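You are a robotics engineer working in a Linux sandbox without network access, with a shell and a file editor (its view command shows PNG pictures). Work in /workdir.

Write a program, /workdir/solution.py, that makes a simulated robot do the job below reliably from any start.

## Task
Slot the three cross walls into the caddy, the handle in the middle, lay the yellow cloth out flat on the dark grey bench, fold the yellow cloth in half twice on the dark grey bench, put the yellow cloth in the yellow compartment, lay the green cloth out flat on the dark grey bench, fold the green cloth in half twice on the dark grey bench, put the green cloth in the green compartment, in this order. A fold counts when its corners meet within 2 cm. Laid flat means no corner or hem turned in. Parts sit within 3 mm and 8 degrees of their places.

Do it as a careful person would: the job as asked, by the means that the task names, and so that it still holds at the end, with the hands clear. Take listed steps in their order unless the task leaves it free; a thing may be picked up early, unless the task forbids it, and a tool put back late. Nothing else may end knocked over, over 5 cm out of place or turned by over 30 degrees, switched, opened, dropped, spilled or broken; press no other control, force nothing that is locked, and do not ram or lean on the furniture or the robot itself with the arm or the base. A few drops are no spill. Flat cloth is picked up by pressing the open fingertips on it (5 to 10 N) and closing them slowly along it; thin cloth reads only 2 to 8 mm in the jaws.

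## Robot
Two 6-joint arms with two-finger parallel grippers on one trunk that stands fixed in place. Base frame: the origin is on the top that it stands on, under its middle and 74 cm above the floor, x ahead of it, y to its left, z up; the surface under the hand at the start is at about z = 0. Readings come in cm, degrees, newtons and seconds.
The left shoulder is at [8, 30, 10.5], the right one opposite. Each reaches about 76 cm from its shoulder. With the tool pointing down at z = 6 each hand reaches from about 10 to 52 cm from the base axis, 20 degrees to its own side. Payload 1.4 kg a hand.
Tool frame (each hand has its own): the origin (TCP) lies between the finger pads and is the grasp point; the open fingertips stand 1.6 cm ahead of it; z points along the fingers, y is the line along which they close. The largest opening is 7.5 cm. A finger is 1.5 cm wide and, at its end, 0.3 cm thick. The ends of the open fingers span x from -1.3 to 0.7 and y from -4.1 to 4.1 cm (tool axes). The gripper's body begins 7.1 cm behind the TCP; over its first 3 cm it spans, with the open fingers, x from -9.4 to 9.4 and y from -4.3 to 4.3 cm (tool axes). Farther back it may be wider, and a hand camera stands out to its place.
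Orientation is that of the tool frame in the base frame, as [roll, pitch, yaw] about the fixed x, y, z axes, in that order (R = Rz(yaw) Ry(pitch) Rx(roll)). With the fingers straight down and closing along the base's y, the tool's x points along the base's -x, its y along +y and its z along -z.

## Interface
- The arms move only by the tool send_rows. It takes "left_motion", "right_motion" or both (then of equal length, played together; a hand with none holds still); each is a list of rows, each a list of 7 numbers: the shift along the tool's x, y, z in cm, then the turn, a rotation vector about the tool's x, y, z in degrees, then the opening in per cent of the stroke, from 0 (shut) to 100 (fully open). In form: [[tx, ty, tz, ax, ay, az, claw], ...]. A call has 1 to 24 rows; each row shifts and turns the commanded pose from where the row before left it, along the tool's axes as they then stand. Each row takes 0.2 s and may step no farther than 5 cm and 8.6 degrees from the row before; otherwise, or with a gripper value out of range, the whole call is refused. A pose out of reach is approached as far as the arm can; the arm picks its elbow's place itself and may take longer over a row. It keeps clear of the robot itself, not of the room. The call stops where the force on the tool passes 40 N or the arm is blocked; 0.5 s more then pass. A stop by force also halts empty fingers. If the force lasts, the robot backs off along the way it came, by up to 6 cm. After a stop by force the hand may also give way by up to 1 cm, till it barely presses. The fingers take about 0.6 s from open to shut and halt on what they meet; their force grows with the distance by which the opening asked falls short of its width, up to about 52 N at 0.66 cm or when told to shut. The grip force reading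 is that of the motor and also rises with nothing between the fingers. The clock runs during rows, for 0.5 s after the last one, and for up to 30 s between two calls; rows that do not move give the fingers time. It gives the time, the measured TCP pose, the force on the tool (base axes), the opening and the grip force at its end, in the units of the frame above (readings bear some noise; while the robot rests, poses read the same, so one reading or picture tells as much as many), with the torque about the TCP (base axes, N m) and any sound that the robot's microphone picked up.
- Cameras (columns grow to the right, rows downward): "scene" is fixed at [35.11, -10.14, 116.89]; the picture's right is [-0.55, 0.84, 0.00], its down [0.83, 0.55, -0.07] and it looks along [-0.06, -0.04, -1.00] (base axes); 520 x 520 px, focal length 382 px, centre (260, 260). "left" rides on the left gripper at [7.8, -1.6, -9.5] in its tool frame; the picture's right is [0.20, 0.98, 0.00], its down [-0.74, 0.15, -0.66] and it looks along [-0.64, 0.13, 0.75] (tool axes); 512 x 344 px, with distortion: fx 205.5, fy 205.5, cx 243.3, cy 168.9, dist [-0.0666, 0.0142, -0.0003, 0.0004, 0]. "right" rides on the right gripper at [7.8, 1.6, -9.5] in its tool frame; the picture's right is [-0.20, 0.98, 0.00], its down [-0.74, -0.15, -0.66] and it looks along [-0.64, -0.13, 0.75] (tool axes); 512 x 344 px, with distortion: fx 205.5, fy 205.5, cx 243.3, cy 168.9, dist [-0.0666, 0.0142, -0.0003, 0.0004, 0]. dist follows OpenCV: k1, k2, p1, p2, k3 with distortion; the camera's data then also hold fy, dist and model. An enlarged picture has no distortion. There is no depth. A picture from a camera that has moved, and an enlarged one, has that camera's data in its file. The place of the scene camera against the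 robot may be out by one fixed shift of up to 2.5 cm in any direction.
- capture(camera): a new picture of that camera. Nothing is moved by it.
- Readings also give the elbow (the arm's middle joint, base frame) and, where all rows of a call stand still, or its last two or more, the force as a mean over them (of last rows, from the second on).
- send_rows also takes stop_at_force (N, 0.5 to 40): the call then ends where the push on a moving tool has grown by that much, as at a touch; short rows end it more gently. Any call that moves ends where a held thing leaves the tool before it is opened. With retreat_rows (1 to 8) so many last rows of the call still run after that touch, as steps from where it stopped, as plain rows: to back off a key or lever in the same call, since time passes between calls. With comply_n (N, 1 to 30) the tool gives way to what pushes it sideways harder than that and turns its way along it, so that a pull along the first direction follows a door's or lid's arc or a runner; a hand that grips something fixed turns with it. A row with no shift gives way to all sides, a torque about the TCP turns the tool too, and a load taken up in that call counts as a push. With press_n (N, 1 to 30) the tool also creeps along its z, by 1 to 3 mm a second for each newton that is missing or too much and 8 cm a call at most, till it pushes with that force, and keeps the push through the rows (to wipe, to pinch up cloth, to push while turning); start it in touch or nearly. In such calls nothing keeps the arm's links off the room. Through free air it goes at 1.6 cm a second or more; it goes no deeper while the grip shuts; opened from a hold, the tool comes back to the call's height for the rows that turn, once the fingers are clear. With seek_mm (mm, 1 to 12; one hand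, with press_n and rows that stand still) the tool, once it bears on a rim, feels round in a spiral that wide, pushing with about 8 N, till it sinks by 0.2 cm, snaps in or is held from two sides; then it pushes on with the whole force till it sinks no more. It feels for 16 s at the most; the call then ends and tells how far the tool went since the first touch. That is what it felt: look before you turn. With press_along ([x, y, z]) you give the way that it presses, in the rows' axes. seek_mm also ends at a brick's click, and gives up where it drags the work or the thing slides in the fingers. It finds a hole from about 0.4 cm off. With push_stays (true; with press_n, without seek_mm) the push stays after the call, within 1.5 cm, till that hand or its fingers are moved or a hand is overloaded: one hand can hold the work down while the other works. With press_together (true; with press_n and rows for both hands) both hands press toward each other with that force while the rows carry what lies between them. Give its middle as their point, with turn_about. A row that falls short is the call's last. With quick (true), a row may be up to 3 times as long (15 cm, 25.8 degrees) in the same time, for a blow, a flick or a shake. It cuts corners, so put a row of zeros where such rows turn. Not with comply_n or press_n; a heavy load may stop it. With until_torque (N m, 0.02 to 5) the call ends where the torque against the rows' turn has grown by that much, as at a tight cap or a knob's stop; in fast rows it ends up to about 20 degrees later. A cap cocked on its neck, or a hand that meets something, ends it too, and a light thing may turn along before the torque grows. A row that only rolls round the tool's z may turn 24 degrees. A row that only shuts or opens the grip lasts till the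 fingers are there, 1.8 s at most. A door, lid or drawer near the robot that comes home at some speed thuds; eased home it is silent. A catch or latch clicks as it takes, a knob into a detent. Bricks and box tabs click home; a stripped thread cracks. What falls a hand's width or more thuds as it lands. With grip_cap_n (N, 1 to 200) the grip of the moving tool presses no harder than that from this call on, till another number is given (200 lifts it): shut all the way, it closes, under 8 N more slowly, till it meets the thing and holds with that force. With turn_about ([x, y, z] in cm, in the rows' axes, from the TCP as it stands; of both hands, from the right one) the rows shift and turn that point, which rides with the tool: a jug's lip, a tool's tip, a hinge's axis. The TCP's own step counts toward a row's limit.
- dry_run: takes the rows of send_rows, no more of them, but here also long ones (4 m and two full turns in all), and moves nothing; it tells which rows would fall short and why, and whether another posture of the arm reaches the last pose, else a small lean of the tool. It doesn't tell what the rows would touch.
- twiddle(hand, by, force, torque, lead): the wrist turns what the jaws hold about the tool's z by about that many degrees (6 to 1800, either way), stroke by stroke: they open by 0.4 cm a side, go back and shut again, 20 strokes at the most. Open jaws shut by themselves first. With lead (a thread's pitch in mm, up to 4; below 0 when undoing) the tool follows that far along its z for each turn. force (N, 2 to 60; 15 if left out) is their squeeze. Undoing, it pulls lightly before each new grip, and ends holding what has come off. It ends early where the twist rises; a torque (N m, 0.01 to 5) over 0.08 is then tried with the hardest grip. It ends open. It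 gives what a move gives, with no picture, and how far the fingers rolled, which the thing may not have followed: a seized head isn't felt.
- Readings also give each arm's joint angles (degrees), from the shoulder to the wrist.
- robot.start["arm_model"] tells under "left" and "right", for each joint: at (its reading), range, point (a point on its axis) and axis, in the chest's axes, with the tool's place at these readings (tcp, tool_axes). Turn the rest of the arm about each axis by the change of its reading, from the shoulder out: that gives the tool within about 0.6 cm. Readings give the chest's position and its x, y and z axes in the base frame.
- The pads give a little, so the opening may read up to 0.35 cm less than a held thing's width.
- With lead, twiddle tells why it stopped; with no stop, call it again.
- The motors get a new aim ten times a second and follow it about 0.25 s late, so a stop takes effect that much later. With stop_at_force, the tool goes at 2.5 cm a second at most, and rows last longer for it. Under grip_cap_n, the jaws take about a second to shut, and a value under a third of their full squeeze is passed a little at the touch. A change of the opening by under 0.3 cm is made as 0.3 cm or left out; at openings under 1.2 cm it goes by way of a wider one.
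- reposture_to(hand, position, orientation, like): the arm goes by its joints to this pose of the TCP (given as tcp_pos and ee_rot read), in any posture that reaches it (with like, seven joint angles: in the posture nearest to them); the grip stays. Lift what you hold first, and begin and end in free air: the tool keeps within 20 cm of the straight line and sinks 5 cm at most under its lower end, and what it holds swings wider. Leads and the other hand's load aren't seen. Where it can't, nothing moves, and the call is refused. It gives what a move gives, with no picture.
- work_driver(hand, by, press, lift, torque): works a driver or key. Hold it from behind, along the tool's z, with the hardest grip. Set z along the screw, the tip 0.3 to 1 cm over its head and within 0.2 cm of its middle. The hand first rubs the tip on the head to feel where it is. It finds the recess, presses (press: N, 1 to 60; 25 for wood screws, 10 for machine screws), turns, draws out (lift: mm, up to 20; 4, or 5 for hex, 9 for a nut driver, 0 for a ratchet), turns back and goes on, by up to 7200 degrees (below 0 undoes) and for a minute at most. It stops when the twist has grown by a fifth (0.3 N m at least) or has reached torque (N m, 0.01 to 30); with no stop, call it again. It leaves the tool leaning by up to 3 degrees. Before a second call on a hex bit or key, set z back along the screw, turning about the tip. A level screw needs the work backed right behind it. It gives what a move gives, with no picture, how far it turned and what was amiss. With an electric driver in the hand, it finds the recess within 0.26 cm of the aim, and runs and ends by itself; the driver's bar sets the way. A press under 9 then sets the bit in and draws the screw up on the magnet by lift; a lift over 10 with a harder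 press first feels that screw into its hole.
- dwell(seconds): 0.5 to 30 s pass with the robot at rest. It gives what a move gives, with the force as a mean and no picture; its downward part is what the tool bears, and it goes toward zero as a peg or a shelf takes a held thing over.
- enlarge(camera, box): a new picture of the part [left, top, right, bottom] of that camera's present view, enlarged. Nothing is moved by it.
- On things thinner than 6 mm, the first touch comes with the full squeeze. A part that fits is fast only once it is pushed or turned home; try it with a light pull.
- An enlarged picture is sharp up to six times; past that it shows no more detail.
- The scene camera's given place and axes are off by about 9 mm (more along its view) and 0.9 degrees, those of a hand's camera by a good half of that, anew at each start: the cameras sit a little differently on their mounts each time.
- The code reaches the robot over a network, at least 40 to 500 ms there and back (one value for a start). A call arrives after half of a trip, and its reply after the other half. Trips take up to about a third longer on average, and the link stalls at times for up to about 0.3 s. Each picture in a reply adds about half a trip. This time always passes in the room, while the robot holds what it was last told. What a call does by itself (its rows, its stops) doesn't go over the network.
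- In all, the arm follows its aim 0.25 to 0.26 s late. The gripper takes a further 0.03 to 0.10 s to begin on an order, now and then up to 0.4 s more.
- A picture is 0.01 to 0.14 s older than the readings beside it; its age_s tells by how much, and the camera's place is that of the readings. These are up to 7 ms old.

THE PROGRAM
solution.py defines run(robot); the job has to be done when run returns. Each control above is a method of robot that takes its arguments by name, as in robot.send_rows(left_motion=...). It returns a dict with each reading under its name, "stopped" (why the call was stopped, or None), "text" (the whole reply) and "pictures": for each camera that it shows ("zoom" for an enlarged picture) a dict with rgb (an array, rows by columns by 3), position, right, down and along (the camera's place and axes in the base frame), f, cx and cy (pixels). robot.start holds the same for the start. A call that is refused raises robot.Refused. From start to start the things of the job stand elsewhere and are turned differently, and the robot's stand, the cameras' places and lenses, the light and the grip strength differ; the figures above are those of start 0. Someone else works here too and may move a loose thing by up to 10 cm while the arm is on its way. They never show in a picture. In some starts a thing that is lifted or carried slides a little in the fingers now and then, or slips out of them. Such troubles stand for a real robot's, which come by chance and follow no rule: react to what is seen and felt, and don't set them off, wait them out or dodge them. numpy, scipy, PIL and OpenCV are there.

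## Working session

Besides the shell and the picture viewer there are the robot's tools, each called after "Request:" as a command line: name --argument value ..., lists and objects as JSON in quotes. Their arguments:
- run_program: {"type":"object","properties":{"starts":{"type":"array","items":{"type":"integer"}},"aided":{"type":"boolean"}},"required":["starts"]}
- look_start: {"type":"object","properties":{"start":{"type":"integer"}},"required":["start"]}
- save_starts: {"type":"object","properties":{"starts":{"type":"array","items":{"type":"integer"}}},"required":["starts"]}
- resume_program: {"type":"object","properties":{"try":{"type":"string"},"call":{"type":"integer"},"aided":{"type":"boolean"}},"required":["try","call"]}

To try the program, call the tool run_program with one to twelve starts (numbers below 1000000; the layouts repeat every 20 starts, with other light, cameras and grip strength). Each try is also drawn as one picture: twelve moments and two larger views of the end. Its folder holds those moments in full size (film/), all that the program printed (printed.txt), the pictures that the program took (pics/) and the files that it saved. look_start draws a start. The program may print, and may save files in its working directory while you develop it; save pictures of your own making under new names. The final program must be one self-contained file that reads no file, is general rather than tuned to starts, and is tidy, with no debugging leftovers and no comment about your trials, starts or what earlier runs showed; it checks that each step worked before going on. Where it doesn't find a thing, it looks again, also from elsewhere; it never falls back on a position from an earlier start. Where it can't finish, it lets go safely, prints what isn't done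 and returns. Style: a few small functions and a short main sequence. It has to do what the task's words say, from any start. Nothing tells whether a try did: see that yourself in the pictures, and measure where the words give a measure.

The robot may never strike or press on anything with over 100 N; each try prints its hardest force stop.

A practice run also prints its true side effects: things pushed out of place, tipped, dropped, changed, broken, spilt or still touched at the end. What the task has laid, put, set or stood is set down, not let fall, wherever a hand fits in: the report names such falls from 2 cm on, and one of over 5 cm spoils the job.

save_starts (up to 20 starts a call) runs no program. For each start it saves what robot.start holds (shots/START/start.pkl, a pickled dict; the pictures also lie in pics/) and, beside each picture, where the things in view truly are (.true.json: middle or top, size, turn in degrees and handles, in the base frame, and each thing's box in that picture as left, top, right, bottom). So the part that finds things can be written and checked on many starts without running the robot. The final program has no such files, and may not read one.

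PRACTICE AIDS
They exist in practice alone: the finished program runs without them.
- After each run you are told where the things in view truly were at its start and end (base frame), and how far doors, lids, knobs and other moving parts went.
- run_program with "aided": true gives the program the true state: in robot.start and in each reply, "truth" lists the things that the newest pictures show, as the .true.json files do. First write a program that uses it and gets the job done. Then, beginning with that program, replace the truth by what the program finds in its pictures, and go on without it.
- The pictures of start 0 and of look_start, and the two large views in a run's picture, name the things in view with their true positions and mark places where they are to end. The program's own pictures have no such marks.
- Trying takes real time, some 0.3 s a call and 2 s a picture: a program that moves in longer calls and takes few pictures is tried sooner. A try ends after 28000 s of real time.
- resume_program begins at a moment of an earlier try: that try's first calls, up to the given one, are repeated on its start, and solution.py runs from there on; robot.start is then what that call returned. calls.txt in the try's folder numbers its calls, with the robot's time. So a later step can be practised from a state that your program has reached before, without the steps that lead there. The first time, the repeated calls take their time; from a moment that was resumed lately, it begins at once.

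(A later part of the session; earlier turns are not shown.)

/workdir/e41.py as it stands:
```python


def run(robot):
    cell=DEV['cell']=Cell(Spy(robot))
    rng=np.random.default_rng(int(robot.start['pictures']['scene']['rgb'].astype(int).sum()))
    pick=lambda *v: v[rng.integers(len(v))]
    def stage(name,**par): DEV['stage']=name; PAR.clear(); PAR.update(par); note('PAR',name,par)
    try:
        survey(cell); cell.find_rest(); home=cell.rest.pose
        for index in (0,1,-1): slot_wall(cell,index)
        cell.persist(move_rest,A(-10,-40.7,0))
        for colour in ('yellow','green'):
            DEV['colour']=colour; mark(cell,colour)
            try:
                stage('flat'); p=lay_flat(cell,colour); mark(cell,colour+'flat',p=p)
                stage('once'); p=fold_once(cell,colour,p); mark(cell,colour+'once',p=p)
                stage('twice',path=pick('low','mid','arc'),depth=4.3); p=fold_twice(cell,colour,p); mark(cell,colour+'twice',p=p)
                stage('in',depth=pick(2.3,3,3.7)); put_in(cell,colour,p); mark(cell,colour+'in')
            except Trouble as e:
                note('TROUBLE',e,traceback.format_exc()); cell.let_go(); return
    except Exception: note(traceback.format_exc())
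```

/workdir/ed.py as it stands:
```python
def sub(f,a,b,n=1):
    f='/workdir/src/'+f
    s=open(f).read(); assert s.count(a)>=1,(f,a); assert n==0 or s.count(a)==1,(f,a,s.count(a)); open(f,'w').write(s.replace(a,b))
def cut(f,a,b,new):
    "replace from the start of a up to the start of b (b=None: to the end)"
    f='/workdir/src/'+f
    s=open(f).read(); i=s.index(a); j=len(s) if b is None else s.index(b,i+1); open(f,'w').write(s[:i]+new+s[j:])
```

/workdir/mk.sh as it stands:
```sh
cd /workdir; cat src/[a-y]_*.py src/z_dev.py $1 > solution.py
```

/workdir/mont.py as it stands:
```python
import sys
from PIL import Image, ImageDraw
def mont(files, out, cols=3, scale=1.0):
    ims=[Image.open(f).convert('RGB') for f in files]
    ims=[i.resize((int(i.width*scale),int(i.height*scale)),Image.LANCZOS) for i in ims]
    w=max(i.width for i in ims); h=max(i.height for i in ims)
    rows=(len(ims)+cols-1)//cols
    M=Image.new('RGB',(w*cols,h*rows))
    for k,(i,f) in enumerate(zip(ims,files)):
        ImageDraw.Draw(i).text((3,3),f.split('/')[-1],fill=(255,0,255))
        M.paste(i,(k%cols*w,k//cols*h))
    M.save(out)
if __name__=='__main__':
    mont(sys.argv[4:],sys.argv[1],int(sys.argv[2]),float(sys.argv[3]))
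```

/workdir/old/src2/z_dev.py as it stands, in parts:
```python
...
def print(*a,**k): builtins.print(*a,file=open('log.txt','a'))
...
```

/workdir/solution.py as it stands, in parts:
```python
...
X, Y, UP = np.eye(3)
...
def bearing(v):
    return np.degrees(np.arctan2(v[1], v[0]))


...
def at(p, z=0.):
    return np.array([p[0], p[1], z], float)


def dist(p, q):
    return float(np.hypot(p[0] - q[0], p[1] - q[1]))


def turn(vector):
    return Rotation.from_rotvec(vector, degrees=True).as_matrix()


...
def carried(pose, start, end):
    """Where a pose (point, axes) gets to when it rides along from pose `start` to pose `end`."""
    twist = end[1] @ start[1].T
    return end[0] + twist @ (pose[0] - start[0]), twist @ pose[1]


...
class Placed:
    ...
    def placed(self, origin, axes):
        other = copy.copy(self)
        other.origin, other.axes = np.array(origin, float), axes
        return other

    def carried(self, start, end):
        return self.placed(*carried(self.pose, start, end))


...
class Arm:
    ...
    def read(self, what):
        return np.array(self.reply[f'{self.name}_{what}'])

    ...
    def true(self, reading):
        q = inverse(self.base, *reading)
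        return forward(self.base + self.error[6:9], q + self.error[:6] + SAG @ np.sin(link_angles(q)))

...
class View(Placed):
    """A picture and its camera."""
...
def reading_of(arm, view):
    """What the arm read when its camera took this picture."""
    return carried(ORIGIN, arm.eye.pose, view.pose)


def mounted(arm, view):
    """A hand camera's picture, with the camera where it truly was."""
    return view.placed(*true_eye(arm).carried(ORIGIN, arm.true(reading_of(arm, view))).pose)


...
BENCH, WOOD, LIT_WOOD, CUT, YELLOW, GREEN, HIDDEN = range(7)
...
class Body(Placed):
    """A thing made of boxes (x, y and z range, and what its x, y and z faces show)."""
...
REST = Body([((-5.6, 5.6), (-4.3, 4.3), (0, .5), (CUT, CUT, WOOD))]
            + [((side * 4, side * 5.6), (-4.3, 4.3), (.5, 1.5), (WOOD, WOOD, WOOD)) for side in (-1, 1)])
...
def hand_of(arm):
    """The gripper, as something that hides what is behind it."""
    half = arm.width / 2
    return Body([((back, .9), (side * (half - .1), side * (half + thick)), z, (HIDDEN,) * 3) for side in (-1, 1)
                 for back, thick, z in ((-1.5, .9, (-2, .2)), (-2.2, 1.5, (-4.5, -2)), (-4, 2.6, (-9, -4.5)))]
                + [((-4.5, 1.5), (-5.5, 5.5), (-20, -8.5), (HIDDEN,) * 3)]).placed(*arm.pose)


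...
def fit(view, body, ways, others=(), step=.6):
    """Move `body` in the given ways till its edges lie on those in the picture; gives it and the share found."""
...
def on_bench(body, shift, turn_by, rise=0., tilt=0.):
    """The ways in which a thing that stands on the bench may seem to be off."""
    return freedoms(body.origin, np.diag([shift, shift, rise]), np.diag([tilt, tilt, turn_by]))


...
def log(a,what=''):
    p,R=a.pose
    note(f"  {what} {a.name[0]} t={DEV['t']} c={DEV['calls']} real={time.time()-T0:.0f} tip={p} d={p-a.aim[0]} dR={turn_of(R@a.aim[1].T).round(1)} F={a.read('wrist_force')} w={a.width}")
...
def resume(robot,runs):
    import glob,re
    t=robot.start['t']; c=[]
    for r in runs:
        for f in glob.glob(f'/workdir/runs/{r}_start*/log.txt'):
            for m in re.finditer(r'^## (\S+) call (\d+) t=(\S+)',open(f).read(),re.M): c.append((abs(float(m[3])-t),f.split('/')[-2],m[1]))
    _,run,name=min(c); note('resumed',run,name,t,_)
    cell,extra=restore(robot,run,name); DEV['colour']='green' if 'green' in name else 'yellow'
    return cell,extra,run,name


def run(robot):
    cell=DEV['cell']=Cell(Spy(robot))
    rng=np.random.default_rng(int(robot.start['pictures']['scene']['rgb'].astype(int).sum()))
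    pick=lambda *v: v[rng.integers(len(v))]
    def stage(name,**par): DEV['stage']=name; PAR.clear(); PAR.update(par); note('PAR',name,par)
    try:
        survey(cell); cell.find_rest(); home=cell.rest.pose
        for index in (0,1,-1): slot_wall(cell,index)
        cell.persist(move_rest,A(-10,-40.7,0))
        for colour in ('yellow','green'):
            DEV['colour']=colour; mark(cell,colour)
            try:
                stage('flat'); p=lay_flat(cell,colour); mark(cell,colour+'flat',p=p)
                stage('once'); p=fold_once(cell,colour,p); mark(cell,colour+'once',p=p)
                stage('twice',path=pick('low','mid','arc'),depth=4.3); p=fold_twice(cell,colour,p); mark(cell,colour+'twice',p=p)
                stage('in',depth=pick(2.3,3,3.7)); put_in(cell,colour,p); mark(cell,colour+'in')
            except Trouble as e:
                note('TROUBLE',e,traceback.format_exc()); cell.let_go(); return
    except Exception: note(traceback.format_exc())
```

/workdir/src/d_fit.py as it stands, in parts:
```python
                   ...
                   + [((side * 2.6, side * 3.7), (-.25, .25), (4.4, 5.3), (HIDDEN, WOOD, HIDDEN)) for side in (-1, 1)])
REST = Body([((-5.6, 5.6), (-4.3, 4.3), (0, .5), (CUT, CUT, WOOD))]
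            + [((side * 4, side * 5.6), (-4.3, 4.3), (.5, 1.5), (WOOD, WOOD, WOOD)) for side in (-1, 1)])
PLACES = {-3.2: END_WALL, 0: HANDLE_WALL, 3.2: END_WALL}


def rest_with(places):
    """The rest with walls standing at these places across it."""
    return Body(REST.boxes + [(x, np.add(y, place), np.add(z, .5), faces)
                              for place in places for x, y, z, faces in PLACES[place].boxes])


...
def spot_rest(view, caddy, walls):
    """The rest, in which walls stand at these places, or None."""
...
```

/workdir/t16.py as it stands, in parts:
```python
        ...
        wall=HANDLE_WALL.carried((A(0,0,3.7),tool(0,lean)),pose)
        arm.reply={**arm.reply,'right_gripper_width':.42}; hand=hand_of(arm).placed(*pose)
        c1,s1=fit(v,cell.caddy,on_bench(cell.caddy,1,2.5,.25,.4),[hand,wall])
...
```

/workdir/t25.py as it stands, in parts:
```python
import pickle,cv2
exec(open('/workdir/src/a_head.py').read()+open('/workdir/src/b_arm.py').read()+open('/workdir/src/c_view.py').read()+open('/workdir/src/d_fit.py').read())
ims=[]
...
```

View /workdir/v/m.png

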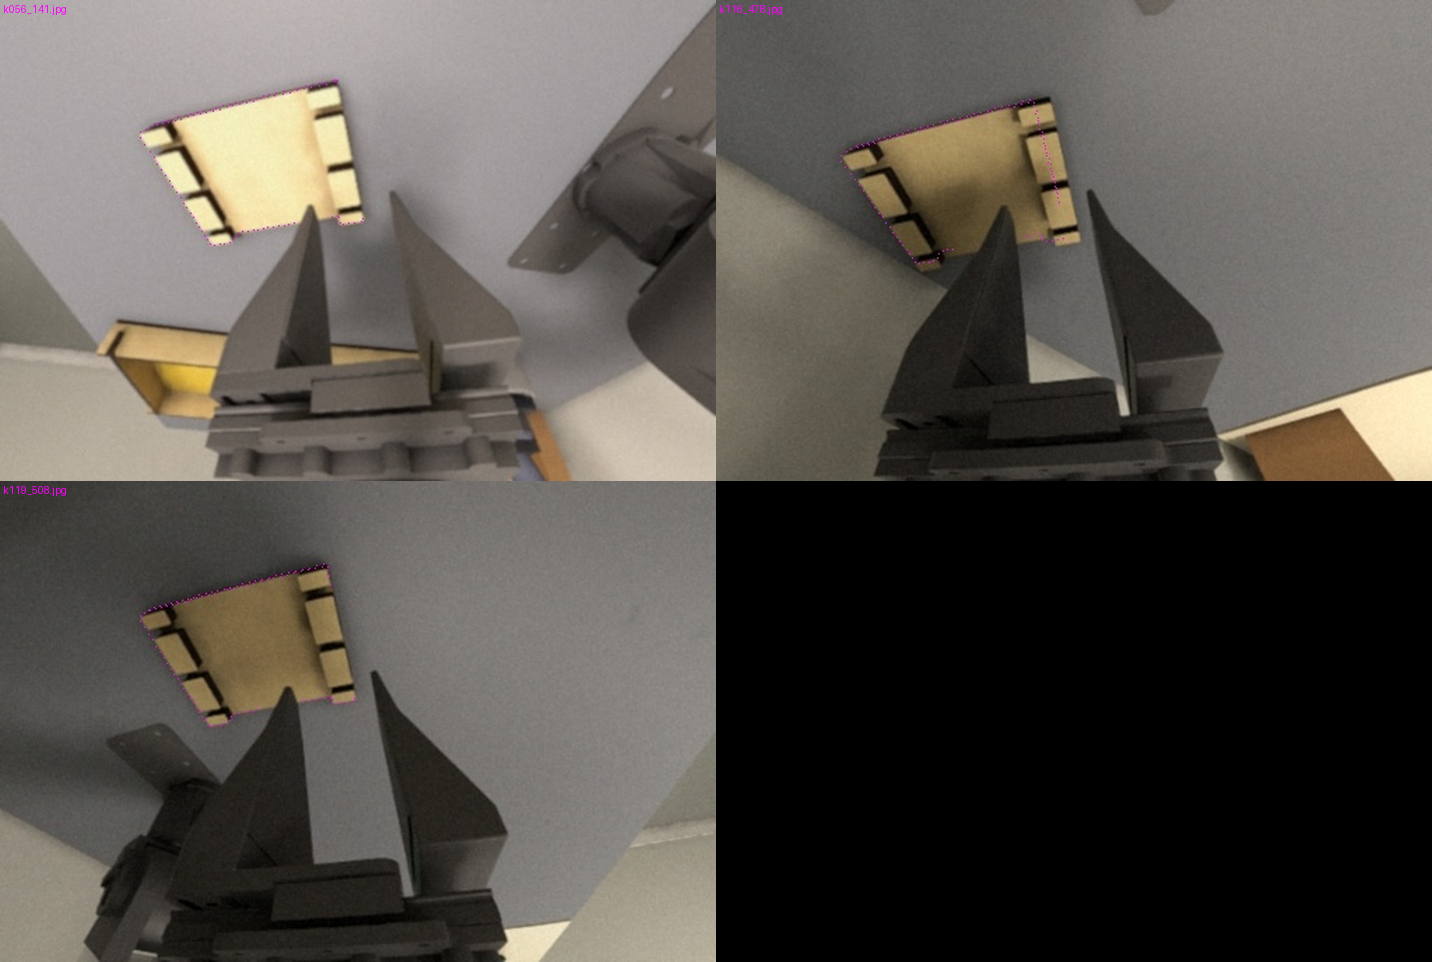

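```bash
cd /workdir; ls runs/079_start141 | grep -v "^k\|^p[0-9]"; head -5 runs/079_start141/calls.txt; ls runs/079_start141/pics | tail -12; cat runs/079_start141/pics/$(ls runs/079_start141/pics | grep right.json | tail -1); grep -c . runs/079_start141/calls.txt; tail -8 runs/079_start141/calls.txt | cut -c1-200; cat t30.py | head -40
```

```text
calls.txt
cp_end.pkl
cp_green.pkl
cp_greenflat.pkl
cp_greenin.pkl
cp_greenonce.pkl
cp_greentwice.pkl
cp_yellow.pkl
cp_yellowflat.pkl
cp_yellowin.pkl
cp_yellowonce.pkl
cp_yellowtwice.pkl
film
film.png
log.txt
pics
printed.txt
rec.jsonl
solution.py
1 0.8 s reposture_to
2 1.5 s reposture_to
3 2.6 s enlarge
4 9.1 s send_rows
5 9.1 s capture
539_zoom.json
539_zoom.png
541_scene.json
541_scene.png
543_scene.json
543_scene.png
545_scene.json
545_scene.png
548_right.json
548_right.png
557_right.json
557_right.png
{"position": [26.72, -9.44, 17.95], "right": [0.9728, -0.2313, -0.0069], "down": [-0.1718, -0.7418, 0.6483], "along": [-0.155, -0.6296, -0.7613], "f": 205.5, "cx": 243.3, "cy": 168.9, "fy": 205.5, "dist": [-0.0666, 0.0142, -0.0003, 0.0004, 0], "model": "radial", "age_s": 0.046}509
502 831.8 s send_rows
503 833.2 s send_rows
504 838.7 s send_rows
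505 841.9 s send_rows
506 842.8 s send_rows
507 845.8 s send_rows
508 845.9 s capture
509 849.9 s send_rows
import pickle,sys
exec(open('solution.py').read().split("import time, pickle")[0])
np.set_printoptions(precision=1,suppress=True,linewidth=200)
class R:
    Refused=Exception
    start=pickle.load(open('shots/0/start.pkl','rb'))
    def reposture_to(s,**k): return s.start
arms=[Arm(R(),'left'),Arm(R(),'right')]
for e in (0,5,-3):
  for a in arms: a.error[3]=e
  for sgn,s in ((-1,0),(1,6),(1,9)):
    print('err',e,'way',sgn,'s',s)
    for a,y,lean in zip(arms,(-12.6,-37.4),(20,8)):
        line=''
        for x,h,t in ((0,4,0),(-4-s,14.6,12),(-2-s,12.4,12),(2.5-s,10.8,16),(6.5-s,8.6,20),(11.5-s,3,20),(13.5-s,.8,20)):
            way=sgn*X; tip=np.array([32.5+sgn*x,y,h]); ax=turn(t*np.cross(UP,way))@tool(-90,lean)
            try:
                p=a.reaching(tip,a.attitude(tip,ax)); line+=f" | {np.linalg.norm(turn_of(p[1]@ax.T)):4.1f} q5 {a.joints(*p)[5]:4.0f}"
            except Trouble: line+=' | XX'
        print('  ',a.name[0],line)
```

```bash
cd /workdir; cat > t31.py <<'E'
import pickle,sys,glob,json,re
exec(open('solution.py').read().split("def run(robot)")[0])
from PIL import Image
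def load(f):
    d=json.load(open(f)); d['rgb']=np.array(Image.open(f[:-4]+'png').convert('RGB')); return View(d)
class U(pickle.Unpickler):
    def persistent_load(s,k): return None if k=='ROBOT' else globals()[k]
def model(top,floor):
    return Body([((-5.6,5.6),(-4.3,4.3),(0,.5),(CUT,CUT,floor))]+[((s*4,s*5.6),y,(.5,1.5),(WOOD,CUT,top)) for s in (-1,1) for y in ((-4.3,-3.5),(-2.9,-.3),(.3,2.9),(3.5,4.3))])
M={'old':REST,'wood':model(WOOD,WOOD),'lit':model(LIT_WOOD,LIT_WOOD),'mix':model(LIT_WOOD,WOOD)}
def one(d):
    out=[]
    cps=glob.glob(d+'/cp_yellow.pkl') or glob.glob('runs/080_start153/cp_yellow.pkl')
    cell=U(open(cps[0],'rb')).load()[0]; arm=cell.right; arm.reply=dict(arm.reply); arm.reply['right_gripper_width']=3.6
    L=open(d+'/log.txt').read()
    poses=[]
    for m in re.finditer(r'SHIFT wall rest \[(.*?)\] \[(.*?)\]',L):
        for g in m.groups(): 
            v=[float(x) for x in g.split()]; poses.append(v)
    if '152' in d: poses=[[29.3,-24.7,120]]
    for f in sorted(glob.glob(d+'/pics/*right.json'))[8:]:
        v=mounted(arm,load(f)); tip=arm.true(reading_of(arm,load(f)))
        if not 4<tip[0][2]<8 or tip[1][2,2]>-.9: continue
        for p in poses:
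            if abs(dist(p,tip[0])-4.8)<1.8:
                c=tip[0]+4.8*tip[1][:,1]*np.sign((at(p)-tip[0])@tip[1][:,1]); ax=turn(bearing(tip[1][:,1])*UP)
                hand=hand_of(arm).placed(*tip); rng=np.random.default_rng(0); row=[]
                starts=[(at(c)+at(rng.normal(0,.7,2)),turn(rng.normal(0,2)*UP)@ax) for _ in range(5)]
                for k,b in M.items():
                    R=[fit(v,b.placed(*s),on_bench(b.placed(*s),1,2.5,.25,.4),[hand]) for s in starts]
                    P=np.array([r[0].origin[:2] for r in R]); row.append((np.min([r[1] for r in R]),np.max([r[1] for r in R]),np.ptp(P,axis=0).max(),*np.median(P,0)))
                out.append((f,row)); break
    return out
from multiprocessing import Pool
R=sum(Pool(8).map(one,sorted(glob.glob('runs/079_start*')+glob.glob('runs/080_start*'))),[])
for f,row in R: print(f[5:].replace('/pics','')[:22],' | '.join(f"{r[0]:.2f} {r[1]:.2f} {r[2]:.1f} {r[3]-row[1][3]:+.1f} {r[4]-row[1][4]:+.1f}" for r in row))
E
timeout 550 python3 t31.py 2>&1 | tail -100
```

```text
079_start132/090_right 0.10 0.18 2.9 -1.1 +2.9 | 0.10 0.11 2.9 +0.0 +0.0 | 0.08 0.16 2.7 -0.4 +1.0 | 0.12 0.16 2.1 +0.6 -1.6
079_start132/123_right 0.34 0.35 0.0 -0.0 -0.1 | 0.45 0.45 0.0 +0.0 +0.0 | 0.69 0.69 0.0 +0.0 +0.0 | 0.65 0.65 0.0 +0.0 +0.0
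079_start132/135_right 0.34 0.35 0.1 -0.3 -0.1 | 0.50 0.50 0.0 +0.0 +0.0 | 0.66 0.66 0.0 -0.0 +0.0 | 0.64 0.65 0.0 +0.0 +0.0
079_start133/130_right 0.32 0.32 0.0 +0.0 -0.0 | 0.42 0.43 0.0 +0.0 +0.0 | 0.64 0.64 0.0 +0.0 +0.0 | 0.62 0.63 0.0 +0.0 +0.0
079_start133/142_right 0.27 0.36 0.1 -0.0 -0.0 | 0.42 0.44 0.0 +0.0 +0.0 | 0.58 0.59 0.0 +0.0 +0.0 | 0.59 0.59 0.0 +0.0 +0.0
079_start134/140_right 0.21 0.23 0.1 +0.1 +0.1 | 0.14 0.15 0.0 +0.0 +0.0 | 0.09 0.15 2.4 +0.8 -1.5 | 0.11 0.15 1.5 +0.8 -1.5
079_start134/174_right 0.24 0.25 0.0 +0.1 +0.0 | 0.40 0.40 0.0 +0.0 +0.0 | 0.62 0.62 0.0 +0.0 +0.0 | 0.58 0.58 0.0 +0.0 +0.0
079_start134/185_right 0.23 0.32 0.1 -0.0 -0.1 | 0.39 0.39 0.0 +0.0 +0.0 | 0.51 0.52 0.0 +0.0 +0.0 | 0.50 0.51 0.0 +0.1 +0.0
079_start134/311_right 0.04 0.12 3.8 +1.4 +0.2 | 0.03 0.05 3.5 +0.0 +0.0 | 0.02 0.07 2.4 +0.3 +0.1 | 0.02 0.06 2.8 +0.4 +0.2
079_start134/481_right 0.00 0.00 2.5 +0.5 +0.0 | 0.00 0.01 2.0 +0.0 +0.0 | 0.00 0.04 2.2 +1.4 -0.1 | 0.03 0.05 1.5 +1.5 -0.2
079_start134/550_right 0.25 0.29 0.5 -0.4 -0.1 | 0.39 0.40 0.0 +0.0 +0.0 | 0.52 0.53 0.0 -0.0 +0.0 | 0.52 0.53 0.0 +0.0 +0.0
079_start134/560_right 0.21 0.23 0.0 +0.0 -0.0 | 0.38 0.38 0.0 +0.0 +0.0 | 0.62 0.62 0.0 -0.0 -0.0 | 0.56 0.56 0.0 -0.0 -0.0
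079_start135/100_right 0.15 0.24 1.0 +0.2 +0.0 | 0.18 0.19 0.0 +0.0 +0.0 | 0.13 0.18 1.6 +0.3 -1.6 | 0.13 0.17 1.6 +0.3 -1.6
079_start135/130_right 0.36 0.37 0.0 -0.1 -0.1 | 0.49 0.50 0.0 +0.0 +0.0 | 0.74 0.74 0.0 +0.0 +0.0 | 0.71 0.71 0.0 +0.0 +0.0
079_start135/142_right 0.28 0.38 0.2 -0.2 -0.0 | 0.47 0.48 0.0 +0.0 +0.0 | 0.62 0.62 0.0 +0.0 +0.0 | 0.61 0.61 0.0 +0.0 +0.0
079_start135/465_right 0.35 0.39 0.4 -0.0 -0.0 | 0.51 0.52 0.0 +0.0 +0.0 | 0.67 0.67 0.0 -0.0 +0.0 | 0.66 0.67 0.0 +0.0 +0.0
079_start135/475_right 0.35 0.42 0.1 +0.0 -0.0 | 0.54 0.55 0.0 +0.0 +0.0 | 0.73 0.74 0.0 +0.0 -0.0 | 0.69 0.69 0.0 +0.0 -0.0
079_start136/115_right 0.16 0.32 1.7 -0.4 -1.6 | 0.10 0.19 1.6 +0.0 +0.0 | 0.11 0.16 1.7 -0.5 -1.6 | 0.11 0.16 2.2 -0.5 -1.6
079_start136/145_right 0.41 0.44 0.1 +0.0 -0.1 | 0.55 0.56 0.0 +0.0 +0.0 | 0.75 0.75 0.0 +0.0 -0.0 | 0.70 0.70 0.0 +0.0 -0.0
079_start136/157_right 0.38 0.39 0.0 -0.0 -0.0 | 0.45 0.46 0.0 +0.0 +0.0 | 0.60 0.61 0.0 +0.1 -0.0 | 0.60 0.60 0.0 +0.1 -0.0
079_start136/500_right 0.36 0.41 0.2 -0.1 +0.0 | 0.49 0.50 0.0 +0.0 +0.0 | 0.68 0.68 0.0 -0.0 +0.0 | 0.66 0.66 0.0 -0.0 +0.0
079_start136/523_right 0.44 0.45 0.0 -0.1 -0.0 | 0.49 0.49 0.0 +0.0 +0.0 | 0.68 0.69 0.0 +0.0 +0.0 | 0.66 0.67 0.0 +0.0 +0.0
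079_start136/532_right 0.34 0.36 0.0 +0.0 +0.0 | 0.41 0.42 0.0 +0.0 +0.0 | 0.67 0.67 0.0 -0.0 -0.0 | 0.64 0.64 0.0 -0.0 -0.0
079_start137/126_right 0.28 0.32 0.1 +0.1 -0.0 | 0.48 0.48 0.0 +0.0 +0.0 | 0.65 0.65 0.0 +0.0 -0.0 | 0.64 0.64 0.0 +0.0 -0.0
079_start137/138_right 0.30 0.33 0.0 -0.0 -0.0 | 0.39 0.39 0.0 +0.0 +0.0 | 0.55 0.56 0.0 +0.0 -0.0 | 0.53 0.53 0.0 +0.1 -0.0
079_start137/468_right 0.29 0.29 0.7 -0.4 +0.1 | 0.36 0.41 0.3 +0.0 +0.0 | 0.57 0.58 0.0 +0.3 -0.1 | 0.59 0.60 0.0 +0.3 -0.1
079_start137/478_right 0.29 0.30 0.1 +0.0 -0.0 | 0.42 0.42 0.0 +0.0 +0.0 | 0.66 0.67 0.0 -0.0 +0.0 | 0.62 0.62 0.0 -0.0 +0.0
079_start138/096_right 0.16 0.20 0.1 +0.1 +0.0 | 0.17 0.17 0.0 +0.0 +0.0 | 0.09 0.16 2.6 +0.2 -1.6 | 0.14 0.16 1.6 +0.2 -1.6
079_start138/126_right 0.26 0.35 0.1 -0.1 -0.1 | 0.45 0.46 0.0 +0.0 +0.0 | 0.70 0.71 0.0 +0.0 -0.0 | 0.67 0.68 0.0 +0.0 -0.0
079_start138/138_right 0.33 0.34 0.1 -0.1 -0.0 | 0.47 0.48 0.0 +0.0 +0.0 | 0.64 0.65 0.0 -0.0 +0.0 | 0.64 0.64 0.0 -0.0 +0.0
079_start138/392_right 0.00 0.01 2.4 -0.8 +1.1 | 0.01 0.02 1.8 +0.0 +0.0 | 0.02 0.04 1.7 +0.1 +0.9 | 0.01 0.05 3.3 +0.1 +0.9
079_start139/151_right 0.23 0.31 1.5 +0.1 -0.1 | 0.10 0.14 0.1 +0.0 +0.0 | 0.08 0.15 1.4 -1.0 -1.4 | 0.07 0.15 1.4 -1.0 -1.4
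079_start139/186_right 0.30 0.33 0.2 -0.1 +0.0 | 0.44 0.44 0.0 +0.0 +0.0 | 0.67 0.68 0.0 -0.0 -0.0 | 0.63 0.63 0.0 -0.0 -0.0
079_start139/197_right 0.22 0.26 0.7 -0.1 -0.0 | 0.40 0.40 0.0 +0.0 +0.0 | 0.60 0.60 0.0 +0.0 +0.0 | 0.57 0.58 0.0 +0.0 +0.0
079_start139/463_right 0.00 0.01 2.6 +0.1 -0.6 | 0.03 0.04 2.8 +0.0 +0.0 | 0.02 0.05 2.8 +1.6 -0.6 | 0.04 0.05 1.2 +1.5 -0.7
079_start139/466_right 0.01 0.04 3.2 -0.0 -0.1 | 0.01 0.03 3.3 +0.0 +0.0 | 0.01 0.04 4.0 -0.1 +0.8 | 0.02 0.04 2.1 -0.0 +0.0
079_start140/114_right 0.14 0.22 1.8 +0.2 +0.0 | 0.14 0.14 0.0 +0.0 +0.0 | 0.12 0.14 1.6 -0.4 -1.6 | 0.13 0.15 1.6 -0.4 -1.6
079_start140/144_right 0.36 0.39 0.2 +0.1 +0.0 | 0.50 0.51 0.0 +0.0 +0.0 | 0.68 0.68 0.0 +0.0 +0.0 | 0.63 0.63 0.0 +0.1 +0.0
079_start140/156_right 0.20 0.30 0.2 -0.1 +0.0 | 0.41 0.42 0.0 +0.0 +0.0 | 0.59 0.59 0.0 +0.0 +0.0 | 0.58 0.58 0.0 +0.0 +0.0
079_start141/132_right 0.19 0.24 1.5 +0.0 -0.1 | 0.10 0.16 1.4 +0.0 +0.0 | 0.12 0.14 1.4 -0.0 +0.0 | 0.12 0.14 1.4 -0.0 +0.0
079_start141/175_right 0.33 0.34 0.0 +0.0 +0.0 | 0.43 0.43 0.0 +0.0 +0.0 | 0.61 0.61 0.0 -0.0 +0.0 | 0.59 0.59 0.0 -0.0 +0.0
079_start141/186_right 0.31 0.33 0.0 -0.1 -0.1 | 0.38 0.38 0.0 +0.0 +0.0 | 0.50 0.51 0.0 +0.0 +0.0 | 0.47 0.48 0.0 +0.1 -0.0
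079_start141/527_right 0.21 0.28 0.5 -0.1 -0.1 | 0.33 0.34 0.0 +0.0 +0.0 | 0.50 0.50 0.0 +0.0 +0.0 | 0.52 0.52 0.0 +0.0 +0.0
079_start141/548_right 0.32 0.34 0.0 -0.2 -0.1 | 0.36 0.36 0.0 +0.0 +0.0 | 0.51 0.51 0.0 +0.0 +0.0 | 0.49 0.51 0.0 +0.1 +0.0
079_start141/557_right 0.32 0.32 0.0 -0.0 +0.0 | 0.38 0.39 0.0 +0.0 +0.0 | 0.58 0.59 0.0 +0.0 +0.0 | 0.57 0.58 0.0 +0.0 +0.0
079_start142/113_right 0.13 0.31 1.6 +0.2 -0.0 | 0.11 0.12 0.0 +0.0 +0.0 | 0.10 0.16 2.4 -0.7 -1.5 | 0.12 0.16 2.1 -0.7 -1.5
079_start142/152_right 0.35 0.37 0.1 +0.0 -0.0 | 0.52 0.52 0.0 +0.0 +0.0 | 0.73 0.74 0.0 +0.0 -0.0 | 0.67 0.67 0.0 +0.1 -0.0
079_start142/163_right 0.24 0.30 0.2 -0.3 -0.1 | 0.44 0.45 0.0 +0.0 +0.0 | 0.62 0.62 0.0 +0.0 +0.0 | 0.61 0.62 0.0 +0.0 +0.0
079_start142/264_right 0.07 0.16 6.7 -4.9 +0.2 | 0.04 0.08 6.7 +0.0 +0.0 | 0.04 0.07 3.6 -2.4 +0.1 | 0.03 0.10 6.0 -4.7 +0.1
079_start142/423_right 0.02 0.04 2.1 -0.0 +0.1 | 0.02 0.02 0.3 +0.0 +0.0 | 0.02 0.04 3.8 +1.6 +0.1 | 0.02 0.04 3.7 +1.5 -0.1
079_start142/493_right 0.39 0.40 0.4 -0.5 -0.1 | 0.52 0.53 0.0 +0.0 +0.0 | 0.69 0.69 0.0 -0.0 +0.0 | 0.66 0.68 0.0 -0.0 +0.0
079_start142/502_right 0.34 0.35 0.1 +0.1 -0.1 | 0.51 0.51 0.0 +0.0 +0.0 | 0.71 0.71 0.0 +0.0 -0.0 | 0.66 0.66 0.0 +0.0 -0.0
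080_start144/055_right 0.31 0.33 0.1 -0.0 -0.0 | 0.10 0.36 2.3 +0.0 +0.0 | 0.49 0.49 0.0 +0.0 -0.0 | 0.51 0.51 0.0 +0.0 -0.0
080_start144/065_right 0.31 0.33 0.1 -0.1 -0.1 | 0.35 0.35 0.0 +0.0 +0.0 | 0.47 0.47 0.0 +0.0 +0.0 | 0.49 0.49 0.0 +0.0 +0.0
080_start144/130_right 0.37 0.42 0.1 +0.0 -0.0 | 0.52 0.53 0.0 +0.0 +0.0 | 0.74 0.75 0.0 -0.0 +0.0 | 0.71 0.72 0.0 +0.0 +0.0
080_start144/142_right 0.41 0.42 0.0 -0.0 -0.0 | 0.46 0.46 0.0 +0.0 +0.0 | 0.60 0.61 0.0 +0.0 +0.0 | 0.62 0.62 0.0 +0.1 +0.0
080_start145/137_right 0.28 0.29 0.1 +0.0 -0.0 | 0.39 0.40 0.0 +0.0 +0.0 | 0.64 0.64 0.0 +0.0 +0.0 | 0.60 0.60 0.0 +0.0 +0.0
080_start145/149_right 0.35 0.37 0.0 -0.0 -0.0 | 0.41 0.41 0.0 +0.0 +0.0 | 0.54 0.54 0.0 +0.0 +0.0 | 0.53 0.55 0.0 +0.1 +0.0
080_start145/220_right 0.09 0.18 2.8 +0.1 -0.0 | 0.07 0.08 2.7 +0.0 +0.0 | 0.05 0.07 2.5 +0.1 +0.6 | 0.07 0.08 2.9 -0.1 -0.1
080_start146/101_right 0.13 0.33 4.8 -0.4 -1.7 | 0.08 0.20 1.7 +0.0 +0.0 | 0.10 0.16 3.5 -0.5 -1.6 | 0.10 0.16 2.2 -0.5 -1.6
080_start146/133_right 0.42 0.43 0.0 +0.0 -0.1 | 0.55 0.56 0.0 +0.0 +0.0 | 0.74 0.75 0.0 +0.0 -0.0 | 0.70 0.71 0.0 +0.0 -0.0
080_start146/145_right 0.37 0.39 0.1 -0.0 -0.0 | 0.48 0.48 0.0 +0.0 +0.0 | 0.65 0.66 0.0 +0.1 -0.0 | 0.65 0.65 0.0 +0.1 -0.0
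080_start146/213_right 0.13 0.22 2.4 -0.0 -0.0 | 0.07 0.11 2.4 +0.0 +0.0 | 0.10 0.12 1.7 -0.1 +1.7 | 0.07 0.10 2.5 -0.0 -0.0
080_start147/086_right 0.12 0.32 4.0 -0.0 +0.3 | 0.10 0.11 0.1 +0.0 +0.0 | 0.12 0.16 2.4 +0.9 -1.4 | 0.12 0.16 4.1 +0.9 -1.4
080_start147/118_right 0.30 0.32 0.0 +0.0 -0.0 | 0.41 0.44 0.0 +0.0 +0.0 | 0.63 0.63 0.0 -0.0 -0.0 | 0.62 0.62 0.0 -0.0 -0.0
080_start147/130_right 0.31 0.34 0.0 -0.0 -0.0 | 0.40 0.41 0.0 +0.0 +0.0 | 0.55 0.56 0.0 +0.0 +0.0 | 0.55 0.55 0.0 +0.1 +0.0
080_start147/371_right 0.01 0.01 1.1 +0.1 +1.1 | 0.01 0.03 1.0 +0.0 +0.0 | 0.01 0.03 2.0 -0.0 -0.3 | 0.02 0.02 0.3 -0.0 +0.1
080_start148/137_right 0.34 0.35 0.1 +0.1 +0.0 | 0.51 0.52 0.0 +0.0 +0.0 | 0.70 0.70 0.0 +0.1 +0.0 | 0.67 0.67 0.0 +0.1 +0.0
080_start148/149_right 0.33 0.36 0.1 -0.0 -0.0 | 0.46 0.46 0.0 +0.0 +0.0 | 0.61 0.61 0.0 -0.0 +0.0 | 0.61 0.62 0.0 +0.0 +0.0
080_start149/124_right 0.34 0.35 0.1 +0.1 +0.0 | 0.50 0.50 0.0 +0.0 +0.0 | 0.68 0.68 0.0 +0.1 +0.0 | 0.64 0.65 0.0 +0.1 +0.0
080_start149/136_right 0.31 0.36 0.0 -0.0 -0.0 | 0.41 0.41 0.0 +0.0 +0.0 | 0.55 0.55 0.0 +0.0 +0.0 | 0.54 0.54 0.0 +0.1 +0.0
080_start150/102_right 0.16 0.18 3.1 +0.0 +0.0 | 0.05 0.10 3.3 +0.0 +0.0 | 0.06 0.15 3.9 -0.3 -1.9 | 0.12 0.15 2.6 -0.3 -1.9
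080_start150/134_right 0.24 0.24 0.2 +0.1 +0.0 | 0.40 0.41 0.0 +0.0 +0.0 | 0.59 0.60 0.0 +0.0 +0.0 | 0.53 0.54 0.0 +0.0 +0.0
080_start150/146_right 0.29 0.35 0.0 -0.0 -0.0 | 0.38 0.38 0.0 +0.0 +0.0 | 0.48 0.49 0.0 +0.0 +0.0 | 0.46 0.46 0.0 +0.1 +0.0
080_start151/090_right 0.17 0.32 4.9 +0.3 +0.2 | 0.09 0.18 1.7 +0.0 +0.0 | 0.10 0.15 2.9 -0.1 -1.7 | 0.10 0.16 2.3 -0.1 -1.7
080_start151/127_right 0.35 0.36 0.0 +0.1 -0.0 | 0.45 0.47 0.0 +0.0 +0.0 | 0.66 0.67 0.0 +0.0 +0.0 | 0.61 0.61 0.0 +0.0 +0.0
080_start151/139_right 0.31 0.34 0.0 -0.0 -0.0 | 0.43 0.43 0.0 +0.0 +0.0 | 0.55 0.56 0.0 +0.0 +0.0 | 0.56 0.56 0.0 +0.1 +0.0
080_start151/211_right 0.13 0.20 3.2 +0.2 -1.7 | 0.09 0.09 1.7 +0.0 +0.0 | 0.08 0.11 1.7 -0.0 +0.0 | 0.08 0.09 0.1 +0.2 -1.7
080_start151/366_right 0.00 0.01 1.1 -0.0 +0.9 | 0.00 0.02 2.1 +0.0 +0.0 | 0.02 0.04 0.9 +0.1 -0.8 | 0.02 0.03 1.6 +0.1 -0.7
080_start152/141_right 0.17 0.18 0.5 +0.0 +0.0 | 0.31 0.31 0.0 +0.0 +0.0 | 0.49 0.49 0.0 +0.0 +0.0 | 0.42 0.42 0.0 +0.0 +0.0
080_start152/155_right 0.16 0.18 0.2 +0.1 +0.0 | 0.08 0.32 1.2 +0.0 +0.0 | 0.50 0.50 0.0 +0.1 +0.0 | 0.43 0.43 0.0 +0.0 +0.0
080_start152/169_right 0.16 0.17 0.2 +0.1 +0.0 | 0.09 0.31 1.3 +0.0 +0.0 | 0.50 0.51 0.0 +0.1 +0.0 | 0.42 0.43 0.0 +0.0 +0.0
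080_start153/136_right 0.33 0.35 0.0 +0.0 -0.0 | 0.40 0.41 0.0 +0.0 +0.0 | 0.58 0.59 0.0 -0.0 -0.0 | 0.56 0.57 0.0 -0.0 -0.0
080_start153/148_right 0.26 0.34 0.1 -0.1 -0.1 | 0.37 0.38 0.0 +0.0 +0.0 | 0.51 0.52 0.0 +0.0 +0.0 | 0.50 0.50 0.0 +0.0 +0.0
080_start153/220_right 0.12 0.18 3.3 -0.1 +0.9 | 0.05 0.09 1.1 +0.0 +0.0 | 0.09 0.10 1.7 +0.0 -0.0 | 0.04 0.10 2.8 +0.2 -1.7
080_start153/477_right 0.00 0.01 2.0 -0.2 -0.0 | 0.00 0.01 1.6 +0.0 +0.0 | 0.01 0.02 1.6 -0.1 -1.0 | 0.01 0.03 1.5 -0.4 -1.2
080_start163/236_right 0.35 0.35 0.0 +0.0 -0.0 | 0.46 0.47 0.0 +0.0 +0.0 | 0.65 0.66 0.0 +0.0 +0.0 | 0.59 0.59 0.0 +0.0 +0.0
080_start163/247_right 0.23 0.26 0.1 -0.1 -0.1 | 0.35 0.36 0.0 +0.0 +0.0 | 0.55 0.55 0.0 +0.1 +0.0 | 0.52 0.53 0.0 +0.1 +0.0
080_start163/311_right 0.08 0.17 2.3 -0.0 -0.0 | 0.07 0.10 1.7 +0.0 +0.0 | 0.10 0.11 2.8 -0.0 -0.0 | 0.06 0.10 1.8 -0.0 -0.0
```

```bash
cd /workdir; cp -r src old/src16; PYTHONPATH=. python3 - <<'E'
from ed import *
sub('d_fit.py','''REST = Body([((-5.6, 5.6), (-4.3, 4.3), (0, .5), (CUT, CUT, WOOD))]
            + [((side * 4, side * 5.6), (-4.3, 4.3), (.5, 1.5), (WOOD, WOOD, WOOD)) for side in (-1, 1)])
''','''REST = Body([((-5.6, 5.6), (-4.3, 4.3), (0, .5), (CUT, CUT, WOOD))]
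            + [((side * 4, side * 5.6), (-4.3, 4.3), (.5, 1.5), (WOOD, WOOD, WOOD)) for side in (-1, 1)])
EMPTY_REST = Body([((-5.6, 5.6), (-4.3, 4.3), (0, .5), (CUT, CUT, LIT_WOOD))]
                  + [((side * 4, side * 5.6), (end * a, end * b), (.5, 1.5), (WOOD, CUT, LIT_WOOD))
                     for side in (-1, 1) for end in (-1, 1) for a, b in ((.3, 2.9), (3.5, 4.3))])
''')
sub('d_fit.py','''    return Body(REST.boxes + [(x, np.add(y, place), np.add(z, .5), faces)
                              for place in places for x, y, z, faces in PLACES[place].boxes])
''','''    walls = [(x, np.add(y, place), np.add(z, .5), faces) for place in places for x, y, z, faces in PLACES[place].boxes]
    return Body(REST.boxes + walls) if walls else EMPTY_REST
''')
E
bash mk.sh e41.py; cat > t32.py <<'E'
import pickle,sys,glob,json,re
exec(open('solution.py').read().split("def run(robot)")[0])
from PIL import Image
def load(f):
    d=json.load(open(f)); d['rgb']=np.array(Image.open(f[:-4]+'png').convert('RGB')); return View(d)
class U(pickle.Unpickler):
    def persistent_load(s,k): return None if k=='ROBOT' else globals()[k]
def one(d):
    cps=glob.glob(d+'/cp_yellow.pkl')
    if not cps: return ''
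    cell=U(open(cps[0],'rb')).load()[0]; out=d+f' {cell.rest.origin[:2]} {bearing(cell.rest.axes[:,0]):.0f}'
    F=sorted(glob.glob(d+'/pics/*scene.json'))
    for f in (F[len(F)//2],F[-2],F[-1]):
        v=load(f).carried(cell.given.pose,cell.scene.pose); r=spot_rest(v,cell.caddy,[])
        out+=' | '+f[-14:-11]+(' none' if r is None else f' {r.origin[:2]} {bearing(r.axes[:,0]):.0f} {fit(v,r,on_bench(r,.3,1),[cell.caddy])[1]:.2f}')
    return out
from multiprocessing import Pool
print('\n'.join(Pool(8).map(one,sorted(glob.glob('runs/079_start*')+glob.glob('runs/080_start*')))))
E
timeout 550 python3 t32.py
```

```text
runs/079_start132 [-10.96 -40.75] 180 | 292 none | 470 none | 483 none
runs/079_start133 [-10.62 -40.58] 179 | 486 [ -9.76 -40.62] -0 0.72 | 732 [ -9.76 -40.62] -0 0.71 | 744 [ -9.77 -40.61] -0 0.52
runs/079_start134 [-10.87 -40.36] 180 | 335 [-10.04 -40.49] -1 0.45 | 491 [-10.05 -40.52] -1 0.42 | 504 [-10.04 -40.49] -1 0.46
runs/079_start135 [-10.7  -40.48] 180 | 265 [ -9.84 -40.69] -1 0.70 | 406 [ -9.85 -40.69] -1 0.69 | 419 [ -9.83 -40.69] -1 0.70
runs/079_start136 [-10.44 -40.01] 149 | 339 [ -9.8  -39.85] -31 0.71 | 519 [  1.71 -51.65] 19 0.21 | 521 [  1.77 -51.62] 19 0.68
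runs/079_start137 [-10.5  -39.99] 150 | 262 none | 409 none | 422 none
runs/079_start138 [-10.7  -40.49] 179 | 260 [ -8.77 -40.28] 89 0.18 | 402 [-10.1  -40.59] -1 0.50 | 415 [ -8.78 -40.31] 89 0.17
runs/079_start139 [-10.46 -40.49] 149 | 303 [-11.37 -40.49] 58 0.23 | 476 [-11.39 -40.48] 59 0.21 | 489 [-11.39 -40.49] 58 0.23
runs/079_start140 [-10.13 -39.65] 149 | 405 [ -9.07 -39.7 ] -31 0.67 | 497 [ -9.07 -39.71] -31 0.68 | 509 [ -9.07 -39.69] -31 0.53
runs/079_start141 [-10.56 -39.88] 150 | 360 [ -9.48 -39.96] -30 0.68 | 543 none | 545 [-10.3  -39.09] -31 0.64
runs/079_start142 [-10.64 -40.35] 179 | 289 [ -9.71 -40.52] -1 0.62 | 434 [ -9.71 -40.51] -1 0.50 | 447 [ -9.71 -40.52] -1 0.60

runs/080_start144 [-10.92 -40.6 ] 179 | 240 [-10.35 -40.71] 0 0.40 | 308 [-10.35 -40.73] -0 0.53 | 391 [-10.35 -40.71] -0 0.40
runs/080_start145 [-10.98 -40.51] 179 | 245 [-10.31 -40.39] -0 0.44 | 311 [-10.31 -40.41] -1 0.60 | 399 [-10.32 -40.39] -0 0.44
runs/080_start146 [-10.22 -40.29] 150 | 238 [ -9.81 -40.26] -30 0.68 | 309 [ -9.81 -40.26] -30 0.69 | 397 [ -9.81 -40.26] -30 0.68
runs/080_start147 [-10.67 -40.59] 180 | 245 [ -9.74 -40.56] -1 0.40 | 312 [ -9.79 -40.54] -1 0.57 | 395 [ -9.74 -40.56] -1 0.40
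runs/080_start148 [-10.71 -40.35] 180 | 243 [ -9.72 -40.85] -0 0.44 | 357 [ -9.72 -40.86] -0 0.53 | 440 [ -9.73 -40.85] -0 0.43
runs/080_start149 [-10.82 -40.05] 180 | 229 [-10.25 -40.34] -0 0.70 | 300 [-10.25 -40.35] -0 0.70 | 384 [-10.25 -40.34] -0 0.71
runs/080_start150 [-11.17 -40.31] 180 | 241 [-10.43 -39.99] -1 0.69 | 309 [-10.43 -40.  ] -1 0.69 | 400 [-10.43 -39.99] -1 0.70
runs/080_start151 [-10.53 -40.19] 180 | 236 [ -9.46 -40.11] -0 0.55 | 305 [ -9.45 -40.11] -0 0.58 | 390 [ -9.45 -40.11] -0 0.56

runs/080_start153 [-10.86 -40.44] 179 | 245 [ -9.81 -40.14] -0 0.40 | 314 [ -9.84 -40.14] -0 0.55 | 500 [ -9.8  -40.14] -0 0.40

runs/080_start163 [-10.58 -40.33] 149 | 336 none | 399 [ -9.57 -40.32] -30 0.46 | 408 [ -9.57 -40.32] -30 0.47
```

```bash
cd /workdir; python3 mont.py v/m.png 3 1 runs/079_start132/pics/470_scene.png runs/079_start137/pics/409_scene.png runs/079_start139/pics/476_scene.png
```

```text
(no output)
```

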